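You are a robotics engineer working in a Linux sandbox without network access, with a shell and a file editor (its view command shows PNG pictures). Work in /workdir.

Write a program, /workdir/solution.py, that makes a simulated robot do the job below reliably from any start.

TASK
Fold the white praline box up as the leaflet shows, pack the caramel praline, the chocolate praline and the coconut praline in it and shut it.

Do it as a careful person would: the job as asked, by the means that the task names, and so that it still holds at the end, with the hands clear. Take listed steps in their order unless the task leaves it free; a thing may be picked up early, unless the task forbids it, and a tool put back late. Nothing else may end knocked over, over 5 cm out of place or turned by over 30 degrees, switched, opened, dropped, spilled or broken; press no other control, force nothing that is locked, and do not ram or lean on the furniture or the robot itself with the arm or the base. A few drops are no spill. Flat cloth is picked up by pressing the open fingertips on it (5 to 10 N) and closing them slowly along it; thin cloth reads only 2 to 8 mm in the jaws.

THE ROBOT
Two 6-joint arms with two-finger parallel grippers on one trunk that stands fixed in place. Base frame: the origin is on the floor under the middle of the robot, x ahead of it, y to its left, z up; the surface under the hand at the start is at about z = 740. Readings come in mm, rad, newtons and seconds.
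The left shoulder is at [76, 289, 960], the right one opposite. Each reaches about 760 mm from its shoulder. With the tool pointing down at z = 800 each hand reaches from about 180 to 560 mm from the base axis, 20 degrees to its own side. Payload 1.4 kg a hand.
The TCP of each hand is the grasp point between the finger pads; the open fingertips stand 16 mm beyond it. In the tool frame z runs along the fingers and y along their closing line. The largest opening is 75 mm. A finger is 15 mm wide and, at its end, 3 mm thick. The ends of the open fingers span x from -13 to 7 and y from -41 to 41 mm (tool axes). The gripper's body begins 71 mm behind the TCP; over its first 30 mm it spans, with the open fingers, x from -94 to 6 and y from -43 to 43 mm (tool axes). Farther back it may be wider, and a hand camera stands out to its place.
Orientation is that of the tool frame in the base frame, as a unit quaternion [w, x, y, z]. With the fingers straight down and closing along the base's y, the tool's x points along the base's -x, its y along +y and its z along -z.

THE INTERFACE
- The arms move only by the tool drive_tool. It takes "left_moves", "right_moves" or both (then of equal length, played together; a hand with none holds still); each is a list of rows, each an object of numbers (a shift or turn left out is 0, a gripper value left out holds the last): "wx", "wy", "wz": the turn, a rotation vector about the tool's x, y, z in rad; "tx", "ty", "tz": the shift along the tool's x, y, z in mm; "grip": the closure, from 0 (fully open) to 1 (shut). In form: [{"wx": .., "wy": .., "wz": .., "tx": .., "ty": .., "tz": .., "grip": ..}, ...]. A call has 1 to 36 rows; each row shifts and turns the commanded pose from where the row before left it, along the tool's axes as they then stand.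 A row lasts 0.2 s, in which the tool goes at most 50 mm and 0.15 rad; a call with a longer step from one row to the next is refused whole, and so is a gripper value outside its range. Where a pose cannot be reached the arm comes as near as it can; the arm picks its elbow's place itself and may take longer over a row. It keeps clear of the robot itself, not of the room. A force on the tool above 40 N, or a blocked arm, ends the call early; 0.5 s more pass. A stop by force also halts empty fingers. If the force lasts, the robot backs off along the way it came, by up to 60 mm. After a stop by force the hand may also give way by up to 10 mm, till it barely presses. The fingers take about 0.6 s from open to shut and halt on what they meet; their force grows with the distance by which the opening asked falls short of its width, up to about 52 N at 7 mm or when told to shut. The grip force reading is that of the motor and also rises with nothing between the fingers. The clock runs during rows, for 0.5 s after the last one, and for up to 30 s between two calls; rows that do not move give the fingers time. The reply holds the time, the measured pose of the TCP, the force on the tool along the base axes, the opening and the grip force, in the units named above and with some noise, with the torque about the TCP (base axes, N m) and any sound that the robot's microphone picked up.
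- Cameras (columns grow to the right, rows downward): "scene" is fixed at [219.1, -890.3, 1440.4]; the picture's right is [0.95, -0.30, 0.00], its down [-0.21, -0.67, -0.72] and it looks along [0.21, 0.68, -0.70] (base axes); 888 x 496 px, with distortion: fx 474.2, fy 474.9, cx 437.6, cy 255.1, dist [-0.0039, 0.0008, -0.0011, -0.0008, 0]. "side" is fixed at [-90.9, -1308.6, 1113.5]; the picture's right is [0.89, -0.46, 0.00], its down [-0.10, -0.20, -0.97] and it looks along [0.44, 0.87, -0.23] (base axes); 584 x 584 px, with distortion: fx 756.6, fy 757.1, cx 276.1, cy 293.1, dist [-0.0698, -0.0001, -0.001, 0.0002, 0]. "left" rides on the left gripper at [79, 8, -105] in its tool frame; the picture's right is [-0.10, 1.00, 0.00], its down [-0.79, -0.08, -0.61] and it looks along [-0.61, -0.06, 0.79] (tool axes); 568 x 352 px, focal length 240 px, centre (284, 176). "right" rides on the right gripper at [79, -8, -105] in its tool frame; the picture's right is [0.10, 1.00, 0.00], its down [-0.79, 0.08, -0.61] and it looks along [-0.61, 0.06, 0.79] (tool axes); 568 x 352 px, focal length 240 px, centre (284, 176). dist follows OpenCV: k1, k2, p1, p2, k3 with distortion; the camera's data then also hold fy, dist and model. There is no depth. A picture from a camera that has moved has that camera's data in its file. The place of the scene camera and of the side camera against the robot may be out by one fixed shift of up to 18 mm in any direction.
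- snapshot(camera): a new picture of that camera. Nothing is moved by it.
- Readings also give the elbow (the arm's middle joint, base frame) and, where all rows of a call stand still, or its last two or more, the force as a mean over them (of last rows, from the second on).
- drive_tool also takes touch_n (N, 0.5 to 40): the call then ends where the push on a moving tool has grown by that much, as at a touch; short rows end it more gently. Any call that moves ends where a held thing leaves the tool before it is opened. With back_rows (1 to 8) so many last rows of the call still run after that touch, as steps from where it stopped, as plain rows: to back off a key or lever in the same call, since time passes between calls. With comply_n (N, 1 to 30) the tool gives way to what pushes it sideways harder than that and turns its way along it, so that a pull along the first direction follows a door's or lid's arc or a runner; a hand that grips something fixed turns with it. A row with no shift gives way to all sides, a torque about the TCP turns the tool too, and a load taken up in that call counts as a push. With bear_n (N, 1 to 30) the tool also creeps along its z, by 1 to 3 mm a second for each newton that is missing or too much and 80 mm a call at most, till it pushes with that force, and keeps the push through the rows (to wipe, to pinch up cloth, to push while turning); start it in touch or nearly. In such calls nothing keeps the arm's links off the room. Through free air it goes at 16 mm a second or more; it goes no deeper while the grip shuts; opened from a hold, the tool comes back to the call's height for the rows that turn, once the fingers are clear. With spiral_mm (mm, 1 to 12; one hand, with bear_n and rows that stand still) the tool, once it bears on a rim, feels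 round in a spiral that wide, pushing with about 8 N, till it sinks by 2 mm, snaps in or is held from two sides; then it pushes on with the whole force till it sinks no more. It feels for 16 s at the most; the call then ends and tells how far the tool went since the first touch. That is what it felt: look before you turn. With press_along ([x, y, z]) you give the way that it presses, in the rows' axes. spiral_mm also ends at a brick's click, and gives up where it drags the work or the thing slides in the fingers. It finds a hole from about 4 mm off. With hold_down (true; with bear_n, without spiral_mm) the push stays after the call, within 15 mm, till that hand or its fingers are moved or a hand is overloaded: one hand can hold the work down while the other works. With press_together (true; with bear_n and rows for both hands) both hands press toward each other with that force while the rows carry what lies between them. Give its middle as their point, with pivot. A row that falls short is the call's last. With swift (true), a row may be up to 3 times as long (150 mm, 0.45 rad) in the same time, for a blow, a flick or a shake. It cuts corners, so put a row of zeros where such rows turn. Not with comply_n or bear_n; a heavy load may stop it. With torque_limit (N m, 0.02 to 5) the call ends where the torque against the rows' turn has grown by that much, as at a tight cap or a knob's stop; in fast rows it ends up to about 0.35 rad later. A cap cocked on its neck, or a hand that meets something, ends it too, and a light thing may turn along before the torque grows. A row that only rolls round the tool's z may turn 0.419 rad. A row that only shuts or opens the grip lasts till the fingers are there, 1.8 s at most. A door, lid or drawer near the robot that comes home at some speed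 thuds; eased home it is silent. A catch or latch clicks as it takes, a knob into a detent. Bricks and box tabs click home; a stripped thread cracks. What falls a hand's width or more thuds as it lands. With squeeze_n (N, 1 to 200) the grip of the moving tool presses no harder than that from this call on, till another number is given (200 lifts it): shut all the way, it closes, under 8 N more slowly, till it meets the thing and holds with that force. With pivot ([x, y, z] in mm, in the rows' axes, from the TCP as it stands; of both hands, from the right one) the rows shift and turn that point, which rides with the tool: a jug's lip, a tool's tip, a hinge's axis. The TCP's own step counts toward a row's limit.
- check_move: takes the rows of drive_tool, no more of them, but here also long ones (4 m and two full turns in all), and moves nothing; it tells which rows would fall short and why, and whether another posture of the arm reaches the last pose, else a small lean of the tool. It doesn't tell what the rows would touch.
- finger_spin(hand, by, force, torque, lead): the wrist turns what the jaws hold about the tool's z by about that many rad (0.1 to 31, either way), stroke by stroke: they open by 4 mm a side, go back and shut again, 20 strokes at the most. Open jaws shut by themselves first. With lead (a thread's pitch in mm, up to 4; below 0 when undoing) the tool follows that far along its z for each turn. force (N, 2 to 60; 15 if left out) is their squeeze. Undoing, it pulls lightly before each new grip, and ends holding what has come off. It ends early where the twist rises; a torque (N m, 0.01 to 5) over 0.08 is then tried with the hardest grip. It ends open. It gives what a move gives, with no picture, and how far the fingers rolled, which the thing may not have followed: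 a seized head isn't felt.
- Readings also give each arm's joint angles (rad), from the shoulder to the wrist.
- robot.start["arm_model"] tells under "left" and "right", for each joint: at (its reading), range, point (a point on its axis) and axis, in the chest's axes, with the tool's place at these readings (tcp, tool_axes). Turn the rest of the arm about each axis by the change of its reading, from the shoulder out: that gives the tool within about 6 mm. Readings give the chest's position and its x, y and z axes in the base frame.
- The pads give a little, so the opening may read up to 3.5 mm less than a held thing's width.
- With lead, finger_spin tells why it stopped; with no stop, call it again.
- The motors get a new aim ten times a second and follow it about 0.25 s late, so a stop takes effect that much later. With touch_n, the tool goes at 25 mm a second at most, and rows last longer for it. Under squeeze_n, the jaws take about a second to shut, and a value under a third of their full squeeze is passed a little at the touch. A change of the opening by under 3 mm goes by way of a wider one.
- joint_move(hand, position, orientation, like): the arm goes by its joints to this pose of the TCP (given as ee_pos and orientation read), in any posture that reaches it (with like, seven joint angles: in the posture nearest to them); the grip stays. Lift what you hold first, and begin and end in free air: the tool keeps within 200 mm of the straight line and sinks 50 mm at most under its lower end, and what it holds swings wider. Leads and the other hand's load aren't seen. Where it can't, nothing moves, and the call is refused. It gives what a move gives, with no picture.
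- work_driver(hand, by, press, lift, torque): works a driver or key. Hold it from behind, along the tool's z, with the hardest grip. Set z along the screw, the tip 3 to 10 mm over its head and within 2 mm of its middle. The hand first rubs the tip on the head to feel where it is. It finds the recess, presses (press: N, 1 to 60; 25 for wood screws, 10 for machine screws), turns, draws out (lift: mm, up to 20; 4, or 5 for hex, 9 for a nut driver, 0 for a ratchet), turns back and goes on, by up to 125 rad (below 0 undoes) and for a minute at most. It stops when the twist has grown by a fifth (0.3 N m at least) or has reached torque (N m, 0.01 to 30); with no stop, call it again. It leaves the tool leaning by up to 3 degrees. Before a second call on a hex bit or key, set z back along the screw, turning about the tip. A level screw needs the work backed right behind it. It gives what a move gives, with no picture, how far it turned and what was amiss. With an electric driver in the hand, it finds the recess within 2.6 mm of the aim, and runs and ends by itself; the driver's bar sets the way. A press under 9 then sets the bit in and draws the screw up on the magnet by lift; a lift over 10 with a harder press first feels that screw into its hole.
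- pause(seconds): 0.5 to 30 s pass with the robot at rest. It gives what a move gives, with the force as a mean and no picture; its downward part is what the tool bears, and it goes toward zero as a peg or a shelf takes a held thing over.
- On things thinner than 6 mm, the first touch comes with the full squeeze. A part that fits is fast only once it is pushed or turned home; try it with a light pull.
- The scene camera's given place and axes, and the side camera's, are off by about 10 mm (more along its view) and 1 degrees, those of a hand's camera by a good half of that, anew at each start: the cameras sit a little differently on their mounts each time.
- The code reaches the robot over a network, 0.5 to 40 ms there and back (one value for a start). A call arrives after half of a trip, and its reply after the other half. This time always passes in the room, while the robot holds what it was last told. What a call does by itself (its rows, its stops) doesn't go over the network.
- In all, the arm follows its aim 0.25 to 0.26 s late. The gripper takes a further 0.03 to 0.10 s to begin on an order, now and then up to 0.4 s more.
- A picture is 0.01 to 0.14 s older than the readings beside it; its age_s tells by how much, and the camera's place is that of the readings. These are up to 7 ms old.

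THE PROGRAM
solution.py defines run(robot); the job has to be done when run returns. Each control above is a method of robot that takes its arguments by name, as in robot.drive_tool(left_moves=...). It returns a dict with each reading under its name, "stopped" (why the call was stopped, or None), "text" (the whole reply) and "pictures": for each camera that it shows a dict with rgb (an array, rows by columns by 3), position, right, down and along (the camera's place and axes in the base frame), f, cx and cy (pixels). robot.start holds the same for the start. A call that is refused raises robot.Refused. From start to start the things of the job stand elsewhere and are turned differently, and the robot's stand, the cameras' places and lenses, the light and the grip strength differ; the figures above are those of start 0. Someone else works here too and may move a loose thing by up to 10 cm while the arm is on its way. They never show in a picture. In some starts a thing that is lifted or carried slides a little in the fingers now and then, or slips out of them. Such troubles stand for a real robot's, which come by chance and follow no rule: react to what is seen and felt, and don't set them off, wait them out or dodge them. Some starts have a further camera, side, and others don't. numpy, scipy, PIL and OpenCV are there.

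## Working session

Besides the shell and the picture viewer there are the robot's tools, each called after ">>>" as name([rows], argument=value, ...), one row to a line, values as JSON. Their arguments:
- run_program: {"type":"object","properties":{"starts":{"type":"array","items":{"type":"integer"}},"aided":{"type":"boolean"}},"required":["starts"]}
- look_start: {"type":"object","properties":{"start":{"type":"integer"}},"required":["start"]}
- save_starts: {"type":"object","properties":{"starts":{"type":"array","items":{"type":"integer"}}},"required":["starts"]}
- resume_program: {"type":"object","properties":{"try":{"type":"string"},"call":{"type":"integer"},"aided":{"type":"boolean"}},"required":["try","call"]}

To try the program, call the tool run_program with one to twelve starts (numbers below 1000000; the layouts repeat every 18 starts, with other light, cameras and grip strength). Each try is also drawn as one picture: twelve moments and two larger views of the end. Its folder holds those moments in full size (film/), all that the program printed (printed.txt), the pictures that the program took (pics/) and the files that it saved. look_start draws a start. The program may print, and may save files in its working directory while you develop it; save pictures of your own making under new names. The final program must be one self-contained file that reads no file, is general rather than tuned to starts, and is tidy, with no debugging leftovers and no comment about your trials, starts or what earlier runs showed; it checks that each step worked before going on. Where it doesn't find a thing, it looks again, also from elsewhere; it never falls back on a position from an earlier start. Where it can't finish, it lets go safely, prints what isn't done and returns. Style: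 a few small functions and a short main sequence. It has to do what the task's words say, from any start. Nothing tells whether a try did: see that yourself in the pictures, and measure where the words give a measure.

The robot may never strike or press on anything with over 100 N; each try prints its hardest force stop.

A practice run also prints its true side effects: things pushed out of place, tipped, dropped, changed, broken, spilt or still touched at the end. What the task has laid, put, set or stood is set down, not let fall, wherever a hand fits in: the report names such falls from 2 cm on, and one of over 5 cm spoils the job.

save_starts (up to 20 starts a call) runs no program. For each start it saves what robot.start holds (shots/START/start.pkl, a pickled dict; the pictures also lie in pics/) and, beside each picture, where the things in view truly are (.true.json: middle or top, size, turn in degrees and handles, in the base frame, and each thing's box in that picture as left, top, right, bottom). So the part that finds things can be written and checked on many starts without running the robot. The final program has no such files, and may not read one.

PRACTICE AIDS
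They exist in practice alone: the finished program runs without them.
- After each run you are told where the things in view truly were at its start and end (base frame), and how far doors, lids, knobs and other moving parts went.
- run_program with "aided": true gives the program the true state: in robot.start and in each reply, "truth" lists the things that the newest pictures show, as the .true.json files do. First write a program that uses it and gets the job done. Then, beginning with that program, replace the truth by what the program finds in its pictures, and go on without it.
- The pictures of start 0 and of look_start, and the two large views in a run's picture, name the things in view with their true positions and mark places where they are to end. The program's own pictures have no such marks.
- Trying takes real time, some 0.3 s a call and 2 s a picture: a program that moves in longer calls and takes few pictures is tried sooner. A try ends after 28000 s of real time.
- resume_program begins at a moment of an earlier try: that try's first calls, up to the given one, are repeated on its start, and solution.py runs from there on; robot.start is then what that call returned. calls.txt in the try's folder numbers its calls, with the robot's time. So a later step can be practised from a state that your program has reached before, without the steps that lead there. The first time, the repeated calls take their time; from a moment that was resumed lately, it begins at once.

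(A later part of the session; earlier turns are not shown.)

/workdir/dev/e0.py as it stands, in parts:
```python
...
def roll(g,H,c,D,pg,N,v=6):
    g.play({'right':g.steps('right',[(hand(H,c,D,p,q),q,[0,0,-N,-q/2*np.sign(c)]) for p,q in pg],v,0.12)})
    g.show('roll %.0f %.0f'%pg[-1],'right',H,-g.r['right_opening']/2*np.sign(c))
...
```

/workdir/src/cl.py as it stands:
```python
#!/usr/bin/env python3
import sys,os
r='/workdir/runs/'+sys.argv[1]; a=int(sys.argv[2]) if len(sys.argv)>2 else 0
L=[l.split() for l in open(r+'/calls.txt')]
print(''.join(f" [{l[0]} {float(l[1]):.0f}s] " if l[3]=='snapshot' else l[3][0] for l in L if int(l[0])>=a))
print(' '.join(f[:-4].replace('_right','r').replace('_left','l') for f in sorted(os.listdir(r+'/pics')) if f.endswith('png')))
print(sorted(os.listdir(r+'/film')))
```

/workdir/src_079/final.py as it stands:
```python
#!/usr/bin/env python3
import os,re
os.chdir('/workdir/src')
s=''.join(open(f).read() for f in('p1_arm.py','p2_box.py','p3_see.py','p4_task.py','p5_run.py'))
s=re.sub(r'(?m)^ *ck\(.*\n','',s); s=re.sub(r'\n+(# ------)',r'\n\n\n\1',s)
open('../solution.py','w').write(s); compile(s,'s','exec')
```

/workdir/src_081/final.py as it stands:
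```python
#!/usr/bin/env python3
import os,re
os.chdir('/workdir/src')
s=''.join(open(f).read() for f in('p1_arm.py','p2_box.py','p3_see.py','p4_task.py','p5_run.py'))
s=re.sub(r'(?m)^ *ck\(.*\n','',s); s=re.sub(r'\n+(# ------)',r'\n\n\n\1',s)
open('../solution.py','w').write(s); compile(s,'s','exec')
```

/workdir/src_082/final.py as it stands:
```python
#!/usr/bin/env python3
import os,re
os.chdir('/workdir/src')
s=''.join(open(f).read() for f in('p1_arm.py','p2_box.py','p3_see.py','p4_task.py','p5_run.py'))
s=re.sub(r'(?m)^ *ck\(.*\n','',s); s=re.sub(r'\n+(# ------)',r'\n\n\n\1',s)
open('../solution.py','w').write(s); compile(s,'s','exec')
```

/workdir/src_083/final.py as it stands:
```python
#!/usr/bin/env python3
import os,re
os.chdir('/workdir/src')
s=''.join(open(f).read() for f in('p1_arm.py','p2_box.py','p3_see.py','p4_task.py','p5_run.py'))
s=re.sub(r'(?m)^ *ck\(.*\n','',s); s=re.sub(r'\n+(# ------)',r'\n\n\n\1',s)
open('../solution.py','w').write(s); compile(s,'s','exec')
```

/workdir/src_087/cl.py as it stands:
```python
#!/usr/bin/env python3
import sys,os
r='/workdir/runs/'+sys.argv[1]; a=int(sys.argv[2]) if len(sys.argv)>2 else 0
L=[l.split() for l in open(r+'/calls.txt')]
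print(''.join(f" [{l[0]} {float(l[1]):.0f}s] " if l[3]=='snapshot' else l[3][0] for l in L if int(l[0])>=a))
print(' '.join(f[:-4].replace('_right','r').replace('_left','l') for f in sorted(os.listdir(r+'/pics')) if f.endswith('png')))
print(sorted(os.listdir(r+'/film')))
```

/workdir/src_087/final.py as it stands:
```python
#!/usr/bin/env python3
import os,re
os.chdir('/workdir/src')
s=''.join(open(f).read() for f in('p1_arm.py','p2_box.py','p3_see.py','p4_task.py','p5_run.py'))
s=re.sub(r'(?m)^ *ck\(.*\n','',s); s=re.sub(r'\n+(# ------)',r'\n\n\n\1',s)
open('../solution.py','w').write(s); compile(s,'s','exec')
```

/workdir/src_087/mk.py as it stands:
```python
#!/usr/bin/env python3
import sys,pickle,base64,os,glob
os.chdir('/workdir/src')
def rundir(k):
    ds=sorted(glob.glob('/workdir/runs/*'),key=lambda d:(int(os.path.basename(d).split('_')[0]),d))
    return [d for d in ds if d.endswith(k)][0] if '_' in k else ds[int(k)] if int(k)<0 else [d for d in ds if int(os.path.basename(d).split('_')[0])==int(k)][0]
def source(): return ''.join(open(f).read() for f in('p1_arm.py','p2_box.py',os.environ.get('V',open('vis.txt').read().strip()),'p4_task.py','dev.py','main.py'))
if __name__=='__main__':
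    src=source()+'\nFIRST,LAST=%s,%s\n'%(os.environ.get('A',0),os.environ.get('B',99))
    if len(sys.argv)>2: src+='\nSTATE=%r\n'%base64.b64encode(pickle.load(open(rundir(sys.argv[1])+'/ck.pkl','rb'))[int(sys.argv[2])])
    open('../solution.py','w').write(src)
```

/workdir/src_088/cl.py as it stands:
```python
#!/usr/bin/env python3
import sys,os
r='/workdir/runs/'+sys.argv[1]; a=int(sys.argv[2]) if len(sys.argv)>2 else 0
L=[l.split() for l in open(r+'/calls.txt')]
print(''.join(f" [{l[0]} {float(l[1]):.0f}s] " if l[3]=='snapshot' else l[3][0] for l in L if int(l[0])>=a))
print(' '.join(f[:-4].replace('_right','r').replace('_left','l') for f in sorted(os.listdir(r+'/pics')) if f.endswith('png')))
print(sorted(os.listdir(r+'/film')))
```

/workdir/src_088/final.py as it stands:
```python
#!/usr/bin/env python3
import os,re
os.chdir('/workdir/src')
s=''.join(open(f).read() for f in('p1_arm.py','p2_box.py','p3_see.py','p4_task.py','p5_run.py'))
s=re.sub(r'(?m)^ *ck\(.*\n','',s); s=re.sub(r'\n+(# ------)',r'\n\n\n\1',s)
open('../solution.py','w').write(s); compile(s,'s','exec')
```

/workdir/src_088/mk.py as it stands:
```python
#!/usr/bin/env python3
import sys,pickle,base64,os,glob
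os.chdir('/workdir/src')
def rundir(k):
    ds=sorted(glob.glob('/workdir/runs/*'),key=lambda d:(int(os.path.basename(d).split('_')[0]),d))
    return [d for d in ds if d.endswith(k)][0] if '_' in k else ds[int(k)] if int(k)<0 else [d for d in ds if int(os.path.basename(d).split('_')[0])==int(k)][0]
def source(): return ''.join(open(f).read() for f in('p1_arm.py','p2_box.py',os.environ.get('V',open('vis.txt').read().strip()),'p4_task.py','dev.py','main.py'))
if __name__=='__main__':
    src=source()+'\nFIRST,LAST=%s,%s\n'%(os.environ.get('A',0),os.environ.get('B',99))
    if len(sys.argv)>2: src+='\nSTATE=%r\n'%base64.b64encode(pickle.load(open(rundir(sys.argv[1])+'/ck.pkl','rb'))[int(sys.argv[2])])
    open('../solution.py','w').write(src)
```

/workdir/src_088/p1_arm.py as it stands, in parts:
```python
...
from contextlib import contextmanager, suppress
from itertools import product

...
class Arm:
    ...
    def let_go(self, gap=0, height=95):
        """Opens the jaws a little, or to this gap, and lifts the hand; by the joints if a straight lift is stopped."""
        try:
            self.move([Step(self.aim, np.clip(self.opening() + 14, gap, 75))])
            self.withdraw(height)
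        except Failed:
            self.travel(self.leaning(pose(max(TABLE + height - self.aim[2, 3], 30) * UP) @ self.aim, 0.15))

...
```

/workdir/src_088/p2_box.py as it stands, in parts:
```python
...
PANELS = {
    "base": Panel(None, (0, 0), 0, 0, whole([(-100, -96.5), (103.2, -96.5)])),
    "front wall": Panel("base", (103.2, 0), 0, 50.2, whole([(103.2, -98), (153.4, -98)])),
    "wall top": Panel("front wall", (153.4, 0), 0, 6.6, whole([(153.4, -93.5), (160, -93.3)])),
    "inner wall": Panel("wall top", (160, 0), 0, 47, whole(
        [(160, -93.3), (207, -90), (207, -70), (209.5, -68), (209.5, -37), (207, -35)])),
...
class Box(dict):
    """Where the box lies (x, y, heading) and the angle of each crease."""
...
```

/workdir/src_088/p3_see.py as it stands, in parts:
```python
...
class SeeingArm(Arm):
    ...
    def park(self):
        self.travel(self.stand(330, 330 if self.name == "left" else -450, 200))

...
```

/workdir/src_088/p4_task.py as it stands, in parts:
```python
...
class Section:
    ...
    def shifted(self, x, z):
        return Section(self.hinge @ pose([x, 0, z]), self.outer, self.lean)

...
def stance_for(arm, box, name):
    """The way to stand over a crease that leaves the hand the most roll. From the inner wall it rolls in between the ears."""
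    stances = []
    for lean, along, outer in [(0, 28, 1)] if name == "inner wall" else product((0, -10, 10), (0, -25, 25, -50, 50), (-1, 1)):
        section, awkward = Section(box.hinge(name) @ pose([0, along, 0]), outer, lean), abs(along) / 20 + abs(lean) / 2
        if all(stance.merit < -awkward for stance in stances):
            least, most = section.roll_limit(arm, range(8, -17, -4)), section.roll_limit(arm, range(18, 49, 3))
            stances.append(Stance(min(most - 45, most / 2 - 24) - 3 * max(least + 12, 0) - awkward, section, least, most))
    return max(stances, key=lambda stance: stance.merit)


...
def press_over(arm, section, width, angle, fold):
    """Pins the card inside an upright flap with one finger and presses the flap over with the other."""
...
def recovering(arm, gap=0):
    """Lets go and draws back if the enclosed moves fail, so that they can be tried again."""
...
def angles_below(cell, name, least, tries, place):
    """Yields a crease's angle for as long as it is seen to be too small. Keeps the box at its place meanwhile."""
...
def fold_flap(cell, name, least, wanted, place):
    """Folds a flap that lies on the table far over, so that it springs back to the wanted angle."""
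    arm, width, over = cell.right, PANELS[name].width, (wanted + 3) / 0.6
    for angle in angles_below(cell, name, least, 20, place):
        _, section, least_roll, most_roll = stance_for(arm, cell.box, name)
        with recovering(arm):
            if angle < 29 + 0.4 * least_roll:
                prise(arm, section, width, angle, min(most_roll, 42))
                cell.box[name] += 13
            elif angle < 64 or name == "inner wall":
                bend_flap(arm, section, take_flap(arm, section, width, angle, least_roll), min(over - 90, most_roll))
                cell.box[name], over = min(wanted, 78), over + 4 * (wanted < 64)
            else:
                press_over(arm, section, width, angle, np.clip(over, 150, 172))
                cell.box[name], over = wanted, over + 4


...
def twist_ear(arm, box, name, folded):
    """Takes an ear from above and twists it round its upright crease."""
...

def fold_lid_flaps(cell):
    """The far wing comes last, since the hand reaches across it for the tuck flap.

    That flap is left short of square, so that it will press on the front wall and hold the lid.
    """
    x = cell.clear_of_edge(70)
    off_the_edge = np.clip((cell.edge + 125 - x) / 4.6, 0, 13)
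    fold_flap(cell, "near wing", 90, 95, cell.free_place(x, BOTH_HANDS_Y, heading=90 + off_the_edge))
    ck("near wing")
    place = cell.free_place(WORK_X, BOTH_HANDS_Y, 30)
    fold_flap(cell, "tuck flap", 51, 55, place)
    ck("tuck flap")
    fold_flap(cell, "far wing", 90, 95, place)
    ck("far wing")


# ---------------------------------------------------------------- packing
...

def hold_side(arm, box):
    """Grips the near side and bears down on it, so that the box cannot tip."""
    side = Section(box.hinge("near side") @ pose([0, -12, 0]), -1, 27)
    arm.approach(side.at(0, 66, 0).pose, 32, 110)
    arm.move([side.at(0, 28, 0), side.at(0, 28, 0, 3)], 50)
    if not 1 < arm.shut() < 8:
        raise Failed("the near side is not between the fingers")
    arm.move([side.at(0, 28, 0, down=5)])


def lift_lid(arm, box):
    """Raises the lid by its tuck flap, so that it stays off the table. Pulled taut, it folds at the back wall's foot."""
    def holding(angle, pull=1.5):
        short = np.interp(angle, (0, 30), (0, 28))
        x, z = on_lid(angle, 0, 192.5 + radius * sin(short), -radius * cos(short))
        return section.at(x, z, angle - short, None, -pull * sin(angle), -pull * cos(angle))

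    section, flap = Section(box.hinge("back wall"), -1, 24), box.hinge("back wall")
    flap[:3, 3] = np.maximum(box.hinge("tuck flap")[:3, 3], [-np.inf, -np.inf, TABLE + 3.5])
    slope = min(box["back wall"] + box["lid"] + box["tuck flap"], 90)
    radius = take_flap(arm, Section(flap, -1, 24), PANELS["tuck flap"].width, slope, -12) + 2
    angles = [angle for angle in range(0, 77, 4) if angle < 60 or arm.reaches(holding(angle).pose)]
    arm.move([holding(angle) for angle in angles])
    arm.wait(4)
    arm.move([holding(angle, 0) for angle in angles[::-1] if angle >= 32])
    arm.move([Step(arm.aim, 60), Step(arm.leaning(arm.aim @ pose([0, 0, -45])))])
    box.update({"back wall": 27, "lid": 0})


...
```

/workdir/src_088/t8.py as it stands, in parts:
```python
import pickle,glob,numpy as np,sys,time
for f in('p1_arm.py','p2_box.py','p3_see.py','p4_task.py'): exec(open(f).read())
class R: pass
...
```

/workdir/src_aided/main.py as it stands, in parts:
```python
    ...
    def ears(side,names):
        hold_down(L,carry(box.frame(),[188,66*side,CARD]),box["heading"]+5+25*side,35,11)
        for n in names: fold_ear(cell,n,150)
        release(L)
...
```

```bash
cd /workdir/src; export OMP_NUM_THREADS=1; python - <<'E'
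def sub(f,a,b):
    s=open(f).read(); assert s.count(a)==1,(a,s.count(a)); open(f,'w').write(s.replace(a,b))
sub('p1_arm.py','from itertools import product','from itertools import cycle, product')
f='p4_task.py'
sub(f,'''    """The way to stand over a crease that leaves the hand the most roll. From the inner wall it rolls in between the ears."""
    stances = []
    for lean, along, outer in [(0, 28, 1)] if name == "inner wall" else product((0, -10, 10), (0, -25, 25, -50, 50), (-1, 1)):
''','''    """The way to stand over a crease that leaves the hand the most roll and keeps it clear of ears that are turned in."""
    stances, places = [], (0, -25, 25) if "side" in name and box["far front ear"] > 45 else (0, -25, 25, -50, 50)
    for lean, along, outer in [(0, 28, 1)] if name == "inner wall" else product((0, -10, 10), places, (-1, 1)):
''')
sub(f,'''    """Folds a flap that lies on the table far over, so that it springs back to the wanted angle."""
    arm, width, over = cell.right, PANELS[name].width, (wanted + 3) / 0.6
''','''    """Folds a flap that lies on the table far over, so that it springs back to the wanted angle.

    A press that falls short is repeated a little farther in or out.
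    """
    arm, width, over, shifts = cell.right, PANELS[name].width, (wanted + 3) / 0.6, cycle((0, -4, 5, -6))
''')
sub(f,'press_over(arm, section, width, angle, np.clip','press_over(arm, section.shifted(next(shifts), 0), width, angle, np.clip')
s=open(f).read()
i=s.index('def hold_side'); j=s.index('def lift_lid')
hs=s[i:j]; s=s[:i]+s[j:]
hs=hs.replace('so that the box cannot tip','so that the box can neither tip nor turn')
new=hs+'''def square_ear(cell, name, place):
    """An ear that has been brushed outward would block the back wall, so it is turned in again."""
    left, right, box = cell.left, cell.right, cell.box
    for _ in angles_below(cell, name, 79, 4, place):
        right.park()
        with recovering(left, 30), recovering(right):
            hold_side(left, box)
            twist_ear(right, box, name, 150)
            box[name] = 87
        right.park()
        left.let_go(30, 120)
        left.park()


'''
s=s.replace('def fold_lid_flaps',new+'def fold_lid_flaps')
s=s.replace('''    fold_flap(cell, "far wing", 90, 95, place)
    ck("far wing")
''','''    fold_flap(cell, "far wing", 90, 95, place)
    ck("far wing")
    square_ear(cell, "far back ear", Box(cell.box))
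''')
open(f,'w').write(s)
E
cat fakes.sh; sed -n 1,200p fake.py | cut -c1-220 | head -90
```

```text
#!/bin/bash
cd /workdir/src
export OMP_NUM_THREADS=1
(python3 fake.py; python3 fake.py 336 483 -75 78 170 700 0 741 232) > /tmp/f1 2>&1 &
(python3 fake.py 280 493 -252 64 -5 670 -15 605 60; python3 fake.py 150 288 -202 106 60 525 30 480 120) > /tmp/f2 2>&1; wait; cat /tmp/f1 /tmp/f2 | cut -c1-${W:-460}
# dry run: perfect arm, scripted truth
import traceback,sys,pickle,os,numpy as np
G={}; exec(compile(open('/workdir/solution.py').read(),'solution.py','exec'),G); globals().update({k:G[k] for k in('pose','rotation','Arm','FINGERTIP','Rotation')})
st=pickle.load(open('/workdir/shots/13/start.pkl','rb'))
from scipy.spatial.distance import cdist
def grid(x,y,z): return [[a,b,c] for a in np.linspace(*x) for b in np.linspace(*y) for c in np.linspace(*z)]
HAND=np.array(grid((-94,6,8),(-47,47,7),(-87,-120,3))+[[-44+36*np.cos(t),36*np.sin(t),z] for t in np.arange(0,6.28,.52) for z in range(-130,-281,-20)]+grid((58,102,4),(-28,28,4),(-103,-150,4))+grid((-45,6,4),(-40,40,5),(
def clear(a,T):
    if np.linalg.norm(T[:3,3]-a.other.aim[:3,3])>400: return
    D=cdist(G['carry'](T,HAND),G['carry'](a.other.aim,HAND)); i,j=np.unravel_index(D.argmin(),D.shape)
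    k='/'.join([f.name[:9] for f in traceback.extract_stack() if 'solution' in f.filename and f.name!='move'][3:][-3:])
    k+=(loc('twist_ear') or {}).get('name','')
    if D.min()<CL.get(k,[100 if 'lift_lid' in k else 45])[0]: CL[k]=(round(D.min()),k,a.name[0],G['f3'](HAND[i]),G['f3'](HAND[j]))
_order,_travel=Arm.order,Arm.travel
def order(a,q,*k): clear(a,a.base@a.chain(q)[0]); return _order(a,q,*k)
def travel(a,goal,*k):
    for q in np.linspace(a.joints(),a.solve(goal)[0],12): clear(a,a.base@a.chain(q)[0])
    _travel(a,goal,*k)
Arm.order,Arm.travel=order,travel
CL={}
class Fake:
    Refused=RuntimeError
    def __init__(s):
        s.start=st; s.r=dict(st,text='',stopped=None); s.r.pop('pictures'); s.A={h:Arm(s,h) for h in('left','right')}; s.t=0
        if G['STATE']:
            S=pickle.loads(G['base64'].b64decode(G['STATE']))
            for h,a in s.A.items(): s.set(h,S['arms'][h]['command'])
            s.start=dict(s.r)
    def set(s,h,C):
        a=s.A[h]; a.command=C; q,m=a.solve(C,np.array(s.r[h+'_joint angles'])[G['JOINTS']])
        if m<0: q,m=a.solve(C)
        if m<0: G['say']('CMD out of reach',h,C[:3,3].round(),np.degrees(q).round())
        else: s.r[h+'_joint angles']=list(np.insert(q,2,0))
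    def drive_tool(s,**k):
        import traceback; fn=[f.name for f in traceback.extract_stack()]
        for h,a in s.A.items():
            for r in k.get(h+'_moves',[]):
                t=[r.get(a,0) for a in('tx','ty','tz')]; w=[r.get(a,0) for a in('wx','wy','wz')]; assert np.linalg.norm(t)<=50 and np.linalg.norm(w)<=.15
                s.set(h,a.command@np.linalg.inv(FINGERTIP)@pose(t,rotation(w))@FINGERTIP); s.r['clock']+=.2
                if 'grip' in r: s.r[h+'_opening']=max(75*(1-r['grip']),48 if 'prise' in fn or 'transfer' in fn else 10 if 'press_home' in fn or 'roll_down' in fn else 3)
        s.r['clock']+=.5; script(); return dict(s.r,text='click click' if 'press_home' in fn and loc('press_home').get('squeeze')==10 else '')
    def joint_move(s,hand,position,orientation,like):
        s.r[hand+'_joint angles']=like; s.set(hand,pose(position,Rotation.from_quat(np.roll(orientation,-1)).as_matrix())@FINGERTIP); s.r['clock']+=2.5; return dict(s.r)
    def pause(s,seconds): s.r['clock']+=seconds; return dict(s.r)
    def snapshot(s,camera): return dict(pictures=st['pictures'])
# args: edge, x, y, heading, board's near y, leaflet x, left base shift, praline x y
EDGE,X,Y,H,BY,LX,SH,PX,PY=[float(a) for a in sys.argv[1:]]+[250,430,-100,70,150,700,0,420,250][len(sys.argv)-1:]
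W=G['Box'](dict.fromkeys(G['CREASES'],0.),x=X,y=Y,heading=H); PR={n:np.array([PX-80*k,PY,757]) for k,n in enumerate(G['SPOTS'])}
if G['STATE']: W.update(pickle.loads(G['base64'].b64decode(G['STATE']))['box'])
def loc(name):
    f=sys._getframe()
    while f:
        if f.f_code.co_name==name: return f.f_locals
        f=f.f_back
def script():
    for n in('shift_box',):
        if loc(n) and not loc('look') and 'held' in loc(n): W[loc(n)['side']]=max(W[loc(n)['side']],52); W.update({k:loc(n)['goal'][k] for k in G['PLACE']})
    n=(loc('fold_flap') or {}).get('name','inner wall')
    if loc('prise'): W[n]=loc('prise')['angle']+16
    if loc('bend_flap'): W[n]=0.6*(90+loc('bend_flap')['roll'])-2
    if loc('press_over'): W[n]=93
    if loc('twist_ear'): W[loc('twist_ear')['name']]=87
    if loc('lift_front'): W.update({'front wall':15})
    if loc('press_home'): W.update({'front wall':90,'wall top':90,'inner wall':90})
    if loc('set_down'): PR[loc('transfer')['name']]=loc('transfer')['target']
    if loc('lift_lid'): W.update({'back wall':26,'lid':5})
    if loc('tuck_in'): W.update({'back wall':90,'lid':90})
def cal(a,*k):
    if a.name=='left': a.base=pose([SH,0,0])
    return G['Box'](W)
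def survey(c):
    c.left.park(); c.calibrate(c.right,G['RIGHT_STANDS']); P=G['PLAN']; c.edge=EDGE; c.room=np.float32(np.maximum(np.minimum(BY-P[...,1],LX-P[...,0]),0))
G['STEPS']['find the blank']=survey; G['View'].share=lambda *a:1; G['View'].track=lambda v,b,n:G['Box'](W); G['SeeingArm'].calibrate=cal; G['View'].pralines=lambda v:dict(PR)
import tempfile; os.chdir(tempfile.mkdtemp(prefix='fake')); G['pickle']=type('P',(),dict(dump=lambda *a:0,dumps=lambda *a:0,loads=pickle.loads)); G['run'](Fake()); os.system('grep -E "BEND|CMD|EXC|PRINT|ck.*end" out.txt 
print('clearance',[v for v in CL.values() if v[0]<160])
```

```bash
cd /workdir/src; export OMP_NUM_THREADS=1; sed -i "s/if loc('press_home'): W.update({'front wall':90,/if loc('press_home'): W.update({'far back ear':69,'front wall':90,/; s/100 if 'lift_lid' in k else 45/100 if 'lift_lid' in k or 'square' in k else 45/" fake.py; ./mk.py; W=1500 ./fakes.sh | sed -E "s/\(([0-9]+), '[^']*(fold_|press_h|held_do|base_|tuck_in|shut_lid|level)[^)]*\)(, )?//g" | cut -c1-600
```

```text
BEND 11 48;BEND 12 48;BEND 10 48;BEND 18 45;BEND 11 7;BEND 10 48;== ck 674 end t=1108 cpu 13;clearance [(8, 'twist_earfar front ear', 'r', '102,-28,-103', '-94,47,-87'), (36, 'twist_earnear front ear', 'r', '-94,-47,-87', '-94,-47,-87'), (89, 'square_ea/twist_ear/approachfar back ear', 'r', '73,28,-103', '-94,47,-87'), (16, 'square_ea/twist_earfar back ear', 'r', '102,28,-119', '-94,47,-87'), (37, 'square_ea/twist_ear/withdrawfar back ear', 'r', '102,28,-103', '-94,47,-87'), (56, 'square_ea/park', 'r', '102,28,-103', '-94,47,-120'), (72, 'lift_lid', 'r', '-26,31,-210', '-75,19,-270')]
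BEND 11 48;BEND 10 39;BEND 10 48;BEND 15 39;BEND 11 7;BEND 10 48;== ck 728 end t=1186 cpu 21;clearance [(9, 'twist_earfar front ear', 'r', '102,28,-103', '-94,47,-87'), (36, 'twist_earnear front ear', 'r', '-94,-47,-87', '-94,-47,-87'), (89, 'square_ea/twist_ear/approachfar back ear', 'r', '73,28,-103', '-94,47,-87'), (16, 'square_ea/twist_earfar back ear', 'r', '102,28,-119', '-94,47,-87'), (37, 'square_ea/twist_ear/withdrawfar back ear', 'r', '102,28,-103', '-94,47,-87'), (56, 'square_ea/park', 'r', '102,28,-103', '-94,47,-120'), (72, 'lift_lid', 'r', '-26,31,-210', '-75,19,-270')]
BEND 11 48;BEND 12 48;BEND 17 45;BEND 10 7;BEND 10 48;== ck 674 end t=1104 cpu 17;clearance [(9, 'twist_earfar front ear', 'r', '102,28,-103', '-94,47,-87'), (36, 'twist_earnear front ear', 'r', '-94,-47,-87', '-94,-47,-87'), (89, 'square_ea/twist_ear/approachfar back ear', 'r', '73,28,-103', '-94,47,-87'), (16, 'square_ea/twist_earfar back ear', 'r', '102,28,-119', '-94,47,-87'), (37, 'square_ea/twist_ear/withdrawfar back ear', 'r', '102,28,-103', '-94,47,-87'), (56, 'square_ea/park', 'r', '102,28,-103', '-94,47,-120'), (72, 'lift_lid', 'r', '-26,31,-210', '-75,19,-270')]
BEND 10 48;BEND 18 42;BEND 10 48;BEND 16 42;BEND 13 7;BEND 10 48;== ck 704 end t=1141 cpu 16;clearance [(9, 'twist_earfar front ear', 'r', '102,28,-103', '-94,47,-87'), (36, 'twist_earnear front ear', 'r', '-94,-47,-87', '-94,-47,-87'), (89, 'square_ea/twist_ear/approachfar back ear', 'r', '73,28,-103', '-94,47,-87'), (16, 'square_ea/twist_earfar back ear', 'r', '102,28,-119', '-94,47,-87'), (37, 'square_ea/twist_ear/withdrawfar back ear', 'r', '102,28,-103', '-94,47,-87'), (55, 'square_ea/park', 'r', '102,28,-103', '-94,47,-120'), (72, 'lift_lid', 'r', '-26,31,-210', '-75,19,-270')]
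```

```bash
cd /workdir/src; ./final.py; python -m py_compile /workdir/solution.py && diff /workdir/runs/088_start400/solution.py /workdir/solution.py; python -m pyflakes /workdir/solution.py 2>&1 | head -3
```

```text
8c8
< from itertools import product
---
> from itertools import cycle, product
829,831c829,831
<     """The way to stand over a crease that leaves the hand the most roll. From the inner wall it rolls in between the ears."""
<     stances = []
<     for lean, along, outer in [(0, 28, 1)] if name == "inner wall" else product((0, -10, 10), (0, -25, 25, -50, 50), (-1, 1)):
---
>     """The way to stand over a crease that leaves the hand the most roll and keeps it clear of ears that are turned in."""
>     stances, places = [], (0, -25, 25) if "side" in name and box["far front ear"] > 45 else (0, -25, 25, -50, 50)
>     for lean, along, outer in [(0, 28, 1)] if name == "inner wall" else product((0, -10, 10), places, (-1, 1)):
930,931c930,934
<     """Folds a flap that lies on the table far over, so that it springs back to the wanted angle."""
<     arm, width, over = cell.right, PANELS[name].width, (wanted + 3) / 0.6
---
>     """Folds a flap that lies on the table far over, so that it springs back to the wanted angle.
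> 
>     A press that falls short is repeated a little farther in or out.
>     """
>     arm, width, over, shifts = cell.right, PANELS[name].width, (wanted + 3) / 0.6, cycle((0, -4, 5, -6))
942c945
<                 press_over(arm, section, width, angle, np.clip(over, 150, 172))
---
>                 press_over(arm, section.shifted(next(shifts), 0), width, angle, np.clip(over, 150, 172))
1180a1184,1207
> def hold_side(arm, box):
>     """Grips the near side and bears down on it, so that the box can neither tip nor turn."""
>     side = Section(box.hinge("near side") @ pose([0, -12, 0]), -1, 27)
>     arm.approach(side.at(0, 66, 0).pose, 32, 110)
>     arm.move([side.at(0, 28, 0), side.at(0, 28, 0, 3)], 50)
>     if not 1 < arm.shut() < 8:
>         raise Failed("the near side is not between the fingers")
>     arm.move([side.at(0, 28, 0, down=5)])
> 
> 
> def square_ear(cell, name, place):
>     """An ear that has been brushed outward would block the back wall, so it is turned in again."""
>     left, right, box = cell.left, cell.right, cell.box
>     for _ in angles_below(cell, name, 79, 4, place):
>         right.park()
>         with recovering(left, 30), recovering(right):
>             hold_side(left, box)
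>             twist_ear(right, box, name, 150)
>             box[name] = 87
>         right.park()
>         left.let_go(30, 120)
>         left.park()
> 
> 
1191a1219
>     square_ear(cell, "far back ear", Box(cell.box))
1295,1304d1322
< 
< 
< def hold_side(arm, box):
<     """Grips the near side and bears down on it, so that the box cannot tip."""
<     side = Section(box.hinge("near side") @ pose([0, -12, 0]), -1, 27)
<     arm.approach(side.at(0, 66, 0).pose, 32, 110)
<     arm.move([side.at(0, 28, 0), side.at(0, 28, 0, 3)], 50)
<     if not 1 < arm.shut() < 8:
<         raise Failed("the near side is not between the fingers")
<     arm.move([side.at(0, 28, 0, down=5)])
python3.13: No module named pyflakes
```

>>> run_program(starts=[412,413,416,428])

```text
start 412: the program ran to its end; ended at 1864 s after 1027 calls; force stops 2, the hardest at 40 N; side effects: none; picture: runs/091_start412/film.png
truly, at the start (base frame, mm): white praline box middle [393.0, -98.0, 741.0], turned 150.0 degrees; caramel praline middle [308.0, 348.0, 758.0], turned -9.0 degrees; white praline box inside top [392.0, -100.0, 743.0], turned 150.0 degrees; chocolate praline middle [296.0, 269.0, 758.0], turned 31.0 degrees; coconut praline middle [283.0, 190.0, 758.0], turned 71.0 degrees; white praline box right side middle [288.0, -37.0, 741.0], turned to 0.0 degrees (shut 90.0, open 0.0); white praline box right back ear middle [224.0, -146.0, 741.0], turned to 0.0 degrees (shut 90.0, open 0.0); white praline box back wall middle [329.0, -208.0, 741.0], turned to -0.0 degrees (shut 90.0, open 0.0); white praline box right front ear middle [353.0, 73.0, 741.0], turned to -0.0 degrees (shut 90.0, open 0.0); white praline box front wall middle [457.0, 11.0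, 741.0], turned to -0.0 degrees (shut 90.0, open 0.0); praline board middle [296.0, 269.0, 745.0], turned 171.0 degrees; white praline box wall top middle [472.0, 35.0, 741.0], turned to -0.0 degrees (shut 90.0, open 0.0); white praline box left side middle [498.0, -160.0, 741.0], turned to 0.0 degrees (shut 90.0, open 0.0); white praline box inner wall middle [486.0, 59.0, 741.0], turned to 0.0 degrees (shut 90.0, open 0.0); white praline box left back ear middle [433.0, -269.0, 741.0], turned to 0.0 degrees (shut 90.0, open 0.0); white praline box right lid wing middle [169.0, -259.0, 741.0], turned to 0.0 degrees (shut 90.0, open 0.0)
truly, at the end (base frame, mm): white praline box middle [388.0, -129.0, 741.0], turned -178.0 degrees; caramel praline middle [355.0, -163.0, 751.0], turned -105.0 degrees; white praline box inside top [388.0, -130.0, 743.0], turned -178.0 degrees; chocolate praline middle [421.0, -90.0, 751.0], turned -53.0 degrees; coconut praline middle [350.0, -90.0, 751.0], turned 44.0 degrees; praline board middle [296.0, 269.0, 745.0], turned 171.0 degrees; white praline box right back ear middle [323.0, -229.0, 766.0], turned to 89.5 degrees (shut 90.0, open 0.0); white praline box back wall middle [392.0, -231.0, 767.0], turned to 87.6 degrees (shut 90.0, open 0.0); white praline box left back ear middle [460.0, -225.0, 767.0], turned to 89.4 degrees (shut 90.0, open 0.0); red napkin middle [601.0, 410.0, 753.0], its own corners [[669.0, 394.0, 741.0], [676.0, 474.0, 751.0], [499.0, 389.0, 741.0], [608.0, 311.0, 742.0]], 35% lying open; white praline box lid middle [388.0, -136.0, 788.0], turned to 94.4 degrees (shut 90.0, open 0.0); white praline box right lid wing middle [297.0, -136.0, 768.0], turned to 91.4 degrees (shut 90.0, open 0.0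); white praline box right side middle [292.0, -132.0, 767.0], turned to 90.0 degrees (shut 90.0, open 0.0); blue dish cloth middle [581.0, -672.0, 759.0], its own corners [[471.0, -718.0, 746.0], [565.0, -635.0, 741.0], [704.0, -600.0, 741.0], [579.0, -726.0, 741.0]], 34% lying open; white praline box wall top middle [385.0, -30.0, 792.0], turned to 88.2 degrees (shut 90.0, open 0.0); white praline box right front ear middle [318.0, -32.0, 767.0], turned to 89.6 degrees (shut 90.0, open 0.0)
truly, parts that move: white praline box right side turns from 90 (shut) to 0 (open) degrees: 0 at the start, 0 to 130.8 on the way, 90 at the end; white praline box right back ear turns from 90 (shut) to 0 (open) degrees: 0 at the start, 0 to 149.9 on the way, 89.5 at the end; white praline box back wall turns from 90 (shut) to 0 (open) degrees: -0 at the start, -2.6 to 90.5 on the way, 87.6 at the end; white praline box right front ear turns from 90 (shut) to 0 (open) degrees: -0 at the start, -1 to 149.3 on the way, 89.6 at the end; white praline box front wall turns from 90 (shut) to 0 (open) degrees: -0 at the start, -0.6 to 93 on the way, 89.5 at the end; white praline box wall top turns from 90 (shut) to 0 (open) degrees: -0 at the start, -0.6 to 91.5 on the way, 88.2 at the end; white praline box left side turns from 90 (shut) to 0 (open) degrees: 0 at the start, 0 to 138.6 on the way, 89.6 at the end; white praline box inner wall turns from 90 (shut) to 0 (open) degrees: 0 at the start, 0 to 134.6 on the way, 92.3 at the end
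Trying again: the right arm: stopped in row 12 (right hand): the force on the tool passed its limit at 40 N (the readings are from after the stop); the commanded pose is now the measured one
Trying again: the flap's edge is not held
Trying again: the left arm: stopped in row 6 (right hand): the force on the tool passed its limit at 40 N (the readings are from after the stop); the commanded pose is now the measured one
Trying again: the right arm: out of reach
Trying again: the right arm: stopped in row 10 (right hand): the arm was blocked; the commanded pose is now the measured one
Trying again: the left arm: out of reach
Trying again: the right arm: out of reach
Trying again: the double wall is not between the fingers
Trying again: the right arm: stopped in row 10 (right hand): the arm was blocked; the commanded pose is now the measured one
Trying again: the left arm: out of reach
Trying again: the right arm: out of reach
Trying again: the left arm: out of reach
The box is folded, packed and shut.

start 413: the program ran to its end; ended at 1244 s after 744 calls; force stops 1, the hardest at 40 N; side effects: none; picture: runs/091_start413/film.png
truly, at the start (base frame, mm): white praline box middle [444.0, -284.0, 741.0], turned 162.0 degrees; caramel praline middle [339.0, 197.0, 758.0], turned 5.0 degrees; white praline box inside top [444.0, -286.0, 743.0], turned 162.0 degrees; chocolate praline middle [346.0, 117.0, 758.0], turned 45.0 degrees; coconut praline middle [353.0, 38.0, 758.0], turned 85.0 degrees; white praline box right side middle [329.0, -246.0, 741.0], turned to 0.0 degrees (shut 90.0, open 0.0); white praline box right back ear middle [290.0, -366.0, 741.0], turned to 0.0 degrees (shut 90.0, open 0.0); white praline box right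 front ear middle [368.0, -125.0, 741.0], turned to -0.0 degrees (shut 90.0, open 0.0); praline board middle [346.0, 117.0, 745.0], turned -175.0 degrees; white praline box back wall middle [405.0, -405.0, 741.0], turned to -0.0 degrees (shut 90.0, open 0.0); white praline box front wall middle [484.0, -163.0, 741.0], turned to -0.0 degrees (shut 90.0, open 0.0); white praline box wall top middle [492.0, -136.0, 741.0], turned to -0.0 degrees (shut 90.0, open 0.0); white praline box right lid wing middle [260.0, -489.0, 741.0], turned to 0.0 degrees (shut 90.0, open 0.0); white praline box inner wall middle [501.0, -110.0, 741.0], turned to 0.0 degrees (shut 90.0, open 0.0); white praline box left side middle [560.0, -322.0, 741.0], turned to 0.0 degrees (shut 90.0, open 0.0); white praline box lid middle [367.0, -520.0, 741.0], turned to 0.0 degrees (shut 90.0, open 0.0)
truly, at the end (base frame, mm): white praline box middle [405.0, -129.0, 741.0], turned -179.0 degrees; caramel praline middle [375.0, -172.0, 751.0], turned -15.0 degrees; white praline box inside top [405.0, -130.0, 743.0], turned -179.0 degrees; chocolate praline middle [438.0, -91.0, 751.0], turned 47.0 degrees; coconut praline middle [366.0, -86.0, 751.0], turned 91.0 degrees; white praline box right back ear middle [337.0, -228.0, 767.0], turned to 89.4 degrees (shut 90.0, open 0.0); white praline box back wall middle [406.0, -231.0, 767.0], turned to 87.6 degrees (shut 90.0, open 0.0); praline board middle [346.0, 117.0, 745.0], turned -175.0 degrees; white praline box left back ear middle [475.0, -226.0, 767.0], turned to 89.4 degrees (shut 90.0, open 0.0); white praline box lid middle [405.0, -136.0, 788.0], turned to 94.3 degrees (shut 90.0, open 0.0); white praline box right lid wing middle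 [314.0, -134.0, 768.0], turned to 94.1 degrees (shut 90.0, open 0.0); white praline box right side middle [308.0, -130.0, 767.0], turned to 89.6 degrees (shut 90.0, open 0.0); red napkin middle [651.0, 259.0, 753.0], its own corners [[719.0, 243.0, 741.0], [726.0, 324.0, 751.0], [550.0, 239.0, 741.0], [658.0, 160.0, 742.0]], 35% lying open; white praline box left lid wing middle [495.0, -132.0, 768.0], turned to 94.0 degrees (shut 90.0, open 0.0); white praline box left side middle [501.0, -127.0, 767.0], turned to 89.6 degrees (shut 90.0, open 0.0); white praline box wall top middle [403.0, -30.0, 791.0], turned to 91.3 degrees (shut 90.0, open 0.0)
truly, parts that move: white praline box right side turns from 90 (shut) to 0 (open) degrees: 0 at the start, 0 to 136.9 on the way, 89.6 at the end; white praline box right back ear turns from 90 (shut) to 0 (open) degrees: 0 at the start, -3.7 to 149.7 on the way, 89.4 at the end; white praline box right front ear turns from 90 (shut) to 0 (open) degrees: -0 at the start, -3.5 to 149 on the way, 89.6 at the end; white praline box back wall turns from 90 (shut) to 0 (open) degrees: -0 at the start, -2.6 to 90.5 on the way, 87.6 at the end; white praline box front wall turns from 90 (shut) to 0 (open) degrees: -0 at the start, -1.3 to 91.2 on the way, 89.4 at the end; white praline box wall top turns from 90 (shut) to 0 (open) degrees: -0 at the start, -3.8 to 94.7 on the way, 91.3 at the end; white praline box right lid wing turns from 90 (shut) to 0 (open) degrees: 0 at the start, 0 to 159.1 on the way, 94.1 at the end; white praline box inner wall turns from 90 (shut) to 0 (open) degrees: 0 at the start, 0 to 133.1 on the way, 88.2 at the end
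Trying again: the right arm: stopped in row 12 (right hand): the force on the tool passed its limit at 40 N (the readings are from after the stop); the commanded pose is now the measured one
Trying again: the double wall is not between the fingers
The box is folded, packed and shut.

start 416: the program ran to its end; ended at 1159 s after 718 calls; force stops 2, the hardest at 40 N; side effects: none; picture: runs/091_start416/film.png
truly, at the start (base frame, mm): white praline box middle [312.0, -199.0, 741.0], turned 152.0 degrees; caramel praline middle [481.0, 121.0, 758.0], turned -88.0 degrees; white praline box inside top [312.0, -200.0, 743.0], turned 152.0 degrees; chocolate praline middle [401.0, 118.0, 758.0], turned -48.0 degrees; coconut praline middle [321.0, 115.0, 758.0], turned -8.0 degrees; praline board middle [401.0, 118.0, 745.0], turned 92.0 degrees; white praline box front wall middle [372.0, -87.0, 741.0], turned to -0.0 degrees (shut 90.0, open 0.0); white praline box wall top middle [385.0, -62.0, 741.0], turned to -0.0 degrees (shut 90.0, open 0.0); white praline box right front ear middle [265.0, -29.0, 741.0], turned to -0.0 degrees (shut 90.0, open 0.0); white praline box right side middle [205.0, -141.0, 741.0], turned to 0.0 degrees (shut 90.0, open 0.0); white praline box inner wall middle [398.0, -37.0, 741.0], turned to 0.0 degrees (shut 90.0, open 0.0); white praline box left front ear middle [480.0, -143.0, 741.0], turned to -0.0 degrees (shut 90.0, open 0.0); white praline box left side middle [420.0, -256.0, 741.0], turned to 0.0 degrees (shut 90.0, open 0.0); white praline box back wall middle [253.0, -311.0, 741.0], turned to -0.0 degrees (shut 90.0, open 0.0); red napkin middle [551.0, 309.0, 753.0], its own corners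 [[619.0, 293.0, 741.0], [626.0, 374.0, 751.0], [450.0, 289.0, 741.0], [558.0, 210.0, 742.0]], 35% lying open; white praline box left back ear middle [360.0, -367.0, 741.0], turned to 0.0 degrees (shut 90.0, open 0.0)
truly, at the end (base frame, mm): white praline box middle [387.0, -131.0, 741.0], turned -179.0 degrees; caramel praline middle [353.0, -166.0, 751.0], turned -123.0 degrees; white praline box inside top [387.0, -132.0, 743.0], turned -179.0 degrees; chocolate praline middle [423.0, -94.0, 751.0], turned -68.0 degrees; coconut praline middle [352.0, -90.0, 751.0], turned -11.0 degrees; white praline box right back ear middle [321.0, -231.0, 766.0], turned to 89.5 degrees (shut 90.0, open 0.0); white praline box back wall middle [390.0, -233.0, 767.0], turned to 87.6 degrees (shut 90.0, open 0.0); red napkin middle [551.0, 309.0, 753.0], its own corners [[619.0, 293.0, 741.0], [626.0, 374.0, 751.0], [450.0, 289.0, 741.0], [558.0, 210.0, 742.0]], 35% lying open; praline board middle [401.0, 118.0, 745.0], turned 92.0 degrees; white praline box left back ear middle [458.0, -227.0, 767.0], turned to 89.4 degrees (shut 90.0, open 0.0); white praline box lid middle [387.0, -138.0, 788.0], turned to 94.4 degrees (shut 90.0, open 0.0); white praline box right lid wing middle [296.0, -137.0, 768.0], turned to 91.7 degrees (shut 90.0, open 0.0); white praline box right side middle [291.0, -133.0, 767.0], turned to 90.2 degrees (shut 90.0, open 0.0); white praline box wall top middle [385.0, -32.0, 791.0], turned to 91.5 degrees (shut 90.0, open 0.0); white praline box left lid wing middle [480.0, -133.0, 768.0], turned to 88.5 degrees (shut 90.0, open 0.0); white praline box front wall middle [385.0, -29.0, 767.0], turned to 89.4 degrees (shut 90.0, open 0.0)
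truly, parts that move: white praline box front wall turns from 90 (shut) to 0 (open) degrees: -0 at the start, -3.4 to 90.6 on the way, 89.4 at the end; white praline box wall top turns from 90 (shut) to 0 (open) degrees: -0 at the start, -3.4 to 95 on the way, 91.5 at the end; white praline box right front ear turns from 90 (shut) to 0 (open) degrees: -0 at the start, -2.5 to 148.9 on the way, 89.6 at the end; white praline box right side turns from 90 (shut) to 0 (open) degrees: 0 at the start, 0 to 136.2 on the way, 90.2 at the end; white praline box inner wall turns from 90 (shut) to 0 (open) degrees: 0 at the start, 0 to 134.5 on the way, 88 at the end; white praline box left front ear turns from 90 (shut) to 0 (open) degrees: -0 at the start, -6.1 to 140.2 on the way, 89.6 at the end; white praline box left side turns from 90 (shut) to 0 (open) degrees: 0 at the start, 0 to 138.6 on the way, 89.6 at the end; white praline box back wall turns from 90 (shut) to 0 (open) degrees: -0 at the start, -2.3 to 90.5 on the way, 87.6 at the end
Trying again: the right arm: stopped in row 12 (right hand): the force on the tool passed its limit at 40 N (the readings are from after the stop); the commanded pose is now the measured one
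Trying again: the right arm: stopped in row 4 (right hand): the force on the tool passed its limit at 40 N (the readings are from after the stop); the commanded pose is now the measured one
Trying again: the right arm: out of reach
The box is folded, packed and shut.

start 428: the program ran to its end; ended at 1158 s after 689 calls; force stops 1, the hardest at 40 N; side effects: none; picture: runs/091_start428/film.png
truly, at the start (base frame, mm): white praline box middle [473.0, -218.0, 741.0], turned 176.0 degrees; caramel praline middle [485.0, 287.0, 758.0], turned -2.0 degrees; white praline box inside top [473.0, -220.0, 743.0], turned 176.0 degrees; chocolate praline middle [482.0, 208.0, 758.0], turned 38.0 degrees; coconut praline middle [480.0, 128.0, 758.0], turned 78.0 degrees; white praline box right front ear middle [360.0, -83.0, 741.0], turned to -0.0 degrees (shut 90.0, open 0.0); white praline box right side middle [352.0, -210.0, 741.0], turned to 0.0 degrees (shut 90.0, open 0.0); white praline box front wall middle [481.0, -91.0, 741.0], turned to -0.0 degrees (shut 90.0, open 0.0); white praline box wall top middle [483.0, -63.0, 741.0], turned to -0.0 degrees (shut 90.0, open 0.0); white praline box inner wall middle [485.0, -35.0, 741.0], turned to 0.0 degrees (shut 90.0, open 0.0); white praline box right back ear middle [344.0, -336.0, 741.0], turned to 0.0 degrees (shut 90.0, open 0.0); white praline box back wall middle [465.0, -345.0, 741.0], turned to -0.0 degrees (shut 90.0, open 0.0); white praline box left front ear middle [603.0, -98.0, 741.0], turned to -0.0 degrees (shut 90.0, open 0.0); white praline box left side middle [595.0, -226.0, 741.0], turned to 0.0 degrees (shut 90.0, open 0.0); white praline box right lid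 wing middle [346.0, -462.0, 741.0], turned to 0.0 degrees (shut 90.0, open 0.0); praline board middle [482.0, 208.0, 745.0], turned 178.0 degrees
truly, at the end (base frame, mm): white praline box middle [407.0, -121.0, 741.0], turned 179.0 degrees; caramel praline middle [371.0, -158.0, 751.0], turned -100.0 degrees; white praline box inside top [407.0, -123.0, 743.0], turned 179.0 degrees; chocolate praline middle [437.0, -82.0, 751.0], turned 35.0 degrees; coconut praline middle [365.0, -79.0, 751.0], turned 97.0 degrees; praline board middle [482.0, 208.0, 745.0], turned 178.0 degrees; white praline box right back ear middle [338.0, -219.0, 766.0], turned to 89.5 degrees (shut 90.0, open 0.0); white praline box back wall middle [406.0, -224.0, 767.0], turned to 87.6 degrees (shut 90.0, open 0.0); white praline box left back ear middle [475.0, -220.0, 767.0], turned to 89.5 degrees (shut 90.0, open 0.0); white praline box lid middle [407.0, -128.0, 788.0], turned to 94.4 degrees (shut 90.0, open 0.0); white praline box right lid wing middle [317.0, -124.0, 768.0], turned to 95.1 degrees (shut 90.0, open 0.0); white praline box right side middle [311.0, -120.0, 767.0], turned to 90.0 degrees (shut 90.0, open 0.0); white praline box wall top middle [408.0, -23.0, 792.0], turned to 88.4 degrees (shut 90.0, open 0.0); white praline box right front ear middle [341.0, -22.0, 767.0], turned to 89.6 degrees (shut 90.0, open 0.0); white praline box front wall middle [408.0, -19.0, 767.0], turned to 89.5 degrees (shut 90.0, open 0.0); white praline box left lid wing middle [498.0, -126.0, 768.0], turned to 92.7 degrees (shut 90.0, open 0.0)
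truly, parts that move: white praline box right front ear turns from 90 (shut) to 0 (open) degrees: -0 at the start, -6.5 to 149.3 on the way, 89.6 at the end; white praline box right side turns from 90 (shut) to 0 (open) degrees: 0 at the start, 0 to 138.8 on the way, 90 at the end; white praline box front wall turns from 90 (shut) to 0 (open) degrees: -0 at the start, -1.9 to 91.8 on the way, 89.5 at the end; white praline box wall top turns from 90 (shut) to 0 (open) degrees: -0 at the start, -2.7 to 91.9 on the way, 88.4 at the end; white praline box inner wall turns from 90 (shut) to 0 (open) degrees: 0 at the start, -0.1 to 134.7 on the way, 92.1 at the end; white praline box right back ear turns from 90 (shut) to 0 (open) degrees: 0 at the start, -6.7 to 149.7 on the way, 89.5 at the end; white praline box back wall turns from 90 (shut) to 0 (open) degrees: -0 at the start, -3 to 90.5 on the way, 87.6 at the end; white praline box left front ear turns from 90 (shut) to 0 (open) degrees: -0 at the start, -4 to 149.4 on the way, 89.6 at the end
Trying again: the right arm: stopped in row 3 (right hand): the force on the tool passed its limit at 40 N (the readings are from after the stop); the commanded pose is now the measured one
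The box is folded, packed and shut.
```

```bash
cd /workdir/src; cp -r /workdir/src /workdir/src_091; ./cl.py 091_start412 300 | head -1 | cut -c1-1700; ./cl.py 091_start412 300 | sed -n 2p | cut -c150-560; for s in 413 416 428; do ./cl.py 091_start$s 330 | head -1 | cut -c1-800; done
```

```text
dddddpdjdp [310 500s] jdddddpddjdp [323 523s] jp [326 526s] jdddddddjdp [338 542s] jddjdp [345 551s] jdddddpdjdp [357 570s] jddddddddpppppddddddddddddddddddddjjddjdp [399 657s] jp [402 662s] jdddddddddddddddddddddddddddddddddjjdp [441 726s] jp [444 732s] jp [447 737s] jdddddddjdp [459 753s] jddjdp [466 762s] jdddddddddddppppppdppppppddddddjjddddjdddddjddddjddddddddddddddddjddjjdp [539 930s] jp [542 936s] jddjdp [549 947s] jddddddppppppdppppppdppppppdddddjjdp [586 1090s] jp [589 1096s] jp [592 1102s] jddjdp [599 1112s] jddddddpdddddddjjddddjdddddjddddjddddddddddddddddjddjjdp [656 1215s] jp [659 1221s] jddjdp [666 1232s] jddddddddddddddddjjdddddjddddddddjddjjdp [707 1310s] jddjddddpdpdjddjdp [726 1343s] jdddddddjdp [738 1359s] jp [741 1362s] jdddddpdjdp [753 1390s] jdddddpdjdp [765 1419s] jdddddpddjdp [778 1442s] jddddpddjp [789 1468s] jp [792 1471s] jdddddddjdp [804 1487s] jp [807 1490s] jdddddpdjdp [819 1516s] jdddddpdjdp [831 1538s] jdddddpddjdp [844 1558s] jp [847 1561s] jdddddpdjdp [859 1590s] jdddddpdjdp [871 1614s] jdddddpddjdp [884 1639s] jddddpddjp [895 1665s] jp [898 1668s] jjdp [903 1673s] jp [906 1676s] jp [909 1678s] jp [912 1681s] ddddddddjdp [924 1702s] jp [927 1704s] jp [930 1707s] jp [933 1710s] ddddddddjdp [945 1729s] jp [948 1731s] jp [951 1734s] jp [954 1737s] ddddddddjdp [966 1755s] jjp [970 1759s] jddddjp [978 1772s] jdddddpddddjjdp [994 1800s] jddjdddddddddddddpddddjjdp [1021 1856s] ddjddj
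1035r 103l 1044r 1060r 107l 1087r 110l 113l 118r 133r 147r 162r 165r 179r 182r 197r 200r 223r 227r 250r 253r 276r 279r 301r 305r 314r 326r 339r 352r 365r 369r 381r 388l 401l 446l 449l 490r 493r 496r 508r 516l 592r 595r 603l 642r 645r 648r 656l 714r 717r 725l 767r 786r 798r 801r 814r 826r 840r 851r 854r 866r 869r 882r 894r 907r 910r 922r 935r 948r 959r 962r 967l 970l 974l 977l 989l 992l 995l 998l
dddddddddddddddddddjdp [352 548s] jddjdp [359 557s] jdddddpdjdp [371 577s] jddddddddddddddddjjddjdp [396 629s] jdddddddddddddddddddddddddjjddddddddjddjjdp [440 708s] jddjddddpdpdjddjdp [459 743s] jdddddddjdp [471 759s] jp [474 762s] jdddddpdjdp [486 791s] jdddddpdjdp [498 814s] jdddddpddjdp [511 837s] jddddpddjp [522 863s] jddddpddjp [533 889s] jp [536 892s] jdddddpdjdp [548 918s] jdddddpddjdp [561 938s] jp [564 941s] jdddddpdjdp [576 969s] jdddddpdjdp [588 994s] jdddddpddjdp [601 1017s] jddddpddjp [612 1042s] jp [615 1045s] jjdp [620 1052s] jp [623 1055s] jp [626 1058s] jp [629 1061s] ddddddddjdp [641 1081s] jp [644 1083s] jp [647 1086s] jp [650 1089s] ddddddddjdp [662 1108s] jp [665 1111s] jp [668 1113s] jp [671 1116s] ddddddddjdp [683 1133s] jjp [687 1137s] jddddjp [695 1150s] jdddddpdd
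dp [332 509s] jp [335 513s] jdddddddjdp [347 529s] jddjdp [354 539s] jdddddpdjdp [366 560s] jddddddddddddddddddddddddddddjjddddddddddddjddjjdp [417 643s] jddjddddpdpdjddjdp [436 676s] jdddddddjdp [448 691s] jp [451 694s] jdddddpdjdp [463 722s] jdddddpddjdp [476 744s] jddddpddjp [487 770s] jddddpddjp [498 796s] jp [501 799s] jdddddpdjdp [513 825s] jdddddpdjdp [525 846s] jdddddpddjdp [538 865s] jp [541 868s] jdddddpdjdp [553 896s] jdddddpdjdp [565 920s] jdddddpddjdp [578 943s] jddddpddjp [589 969s] jp [592 972s] jjdp [597 979s] jp [600 981s] jp [603 984s] ddddddddjdp [615 1002s] jp [618 1004s] jp [621 1007s] jp [624 1009s] ddddddddjdp [636 1027s] jp [639 1029s] jp [642 1032s] jp [645 1034s] ddddddddjdp [657 1051s] jjp [661 1055s] jddddjp [669 1067s] jdddddpddddjjdp [685 1095s] jddjdddddddddd
dp [332 531s] jdddddddddddddddddddddddddddddddddddddddjjddddddjddjjdp [388 621s] jddjddddpdpdjddjdp [407 655s] jdddddddjdp [419 670s] jp [422 673s] jdddddpdjdp [434 701s] jdddddpdjdp [446 729s] jdddddpddjdp [459 753s] jddddpddjp [470 779s] jddddpddjp [481 805s] jp [484 808s] jdddddpdjdp [496 834s] jdddddpddjdp [509 854s] jp [512 857s] jdddddpdjdp [524 886s] jdddddpdjdp [536 915s] jdddddpddjdp [549 938s] jddddpddjp [560 964s] jp [563 966s] jjdp [568 972s] jp [571 975s] jp [574 978s] ddddddddjdp [586 997s] jp [589 1000s] jp [592 1002s] jp [595 1005s] ddddddddjdp [607 1023s] jp [610 1026s] jp [613 1028s] jp [616 1031s] ddddddddjdp [628 1048s] jjp [632 1052s] jddddjp [640 1065s] jdddddpddddjjdp [656 1093s] jddjdddddddddddddpddddjjdp [683 1150s] ddjddj
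```

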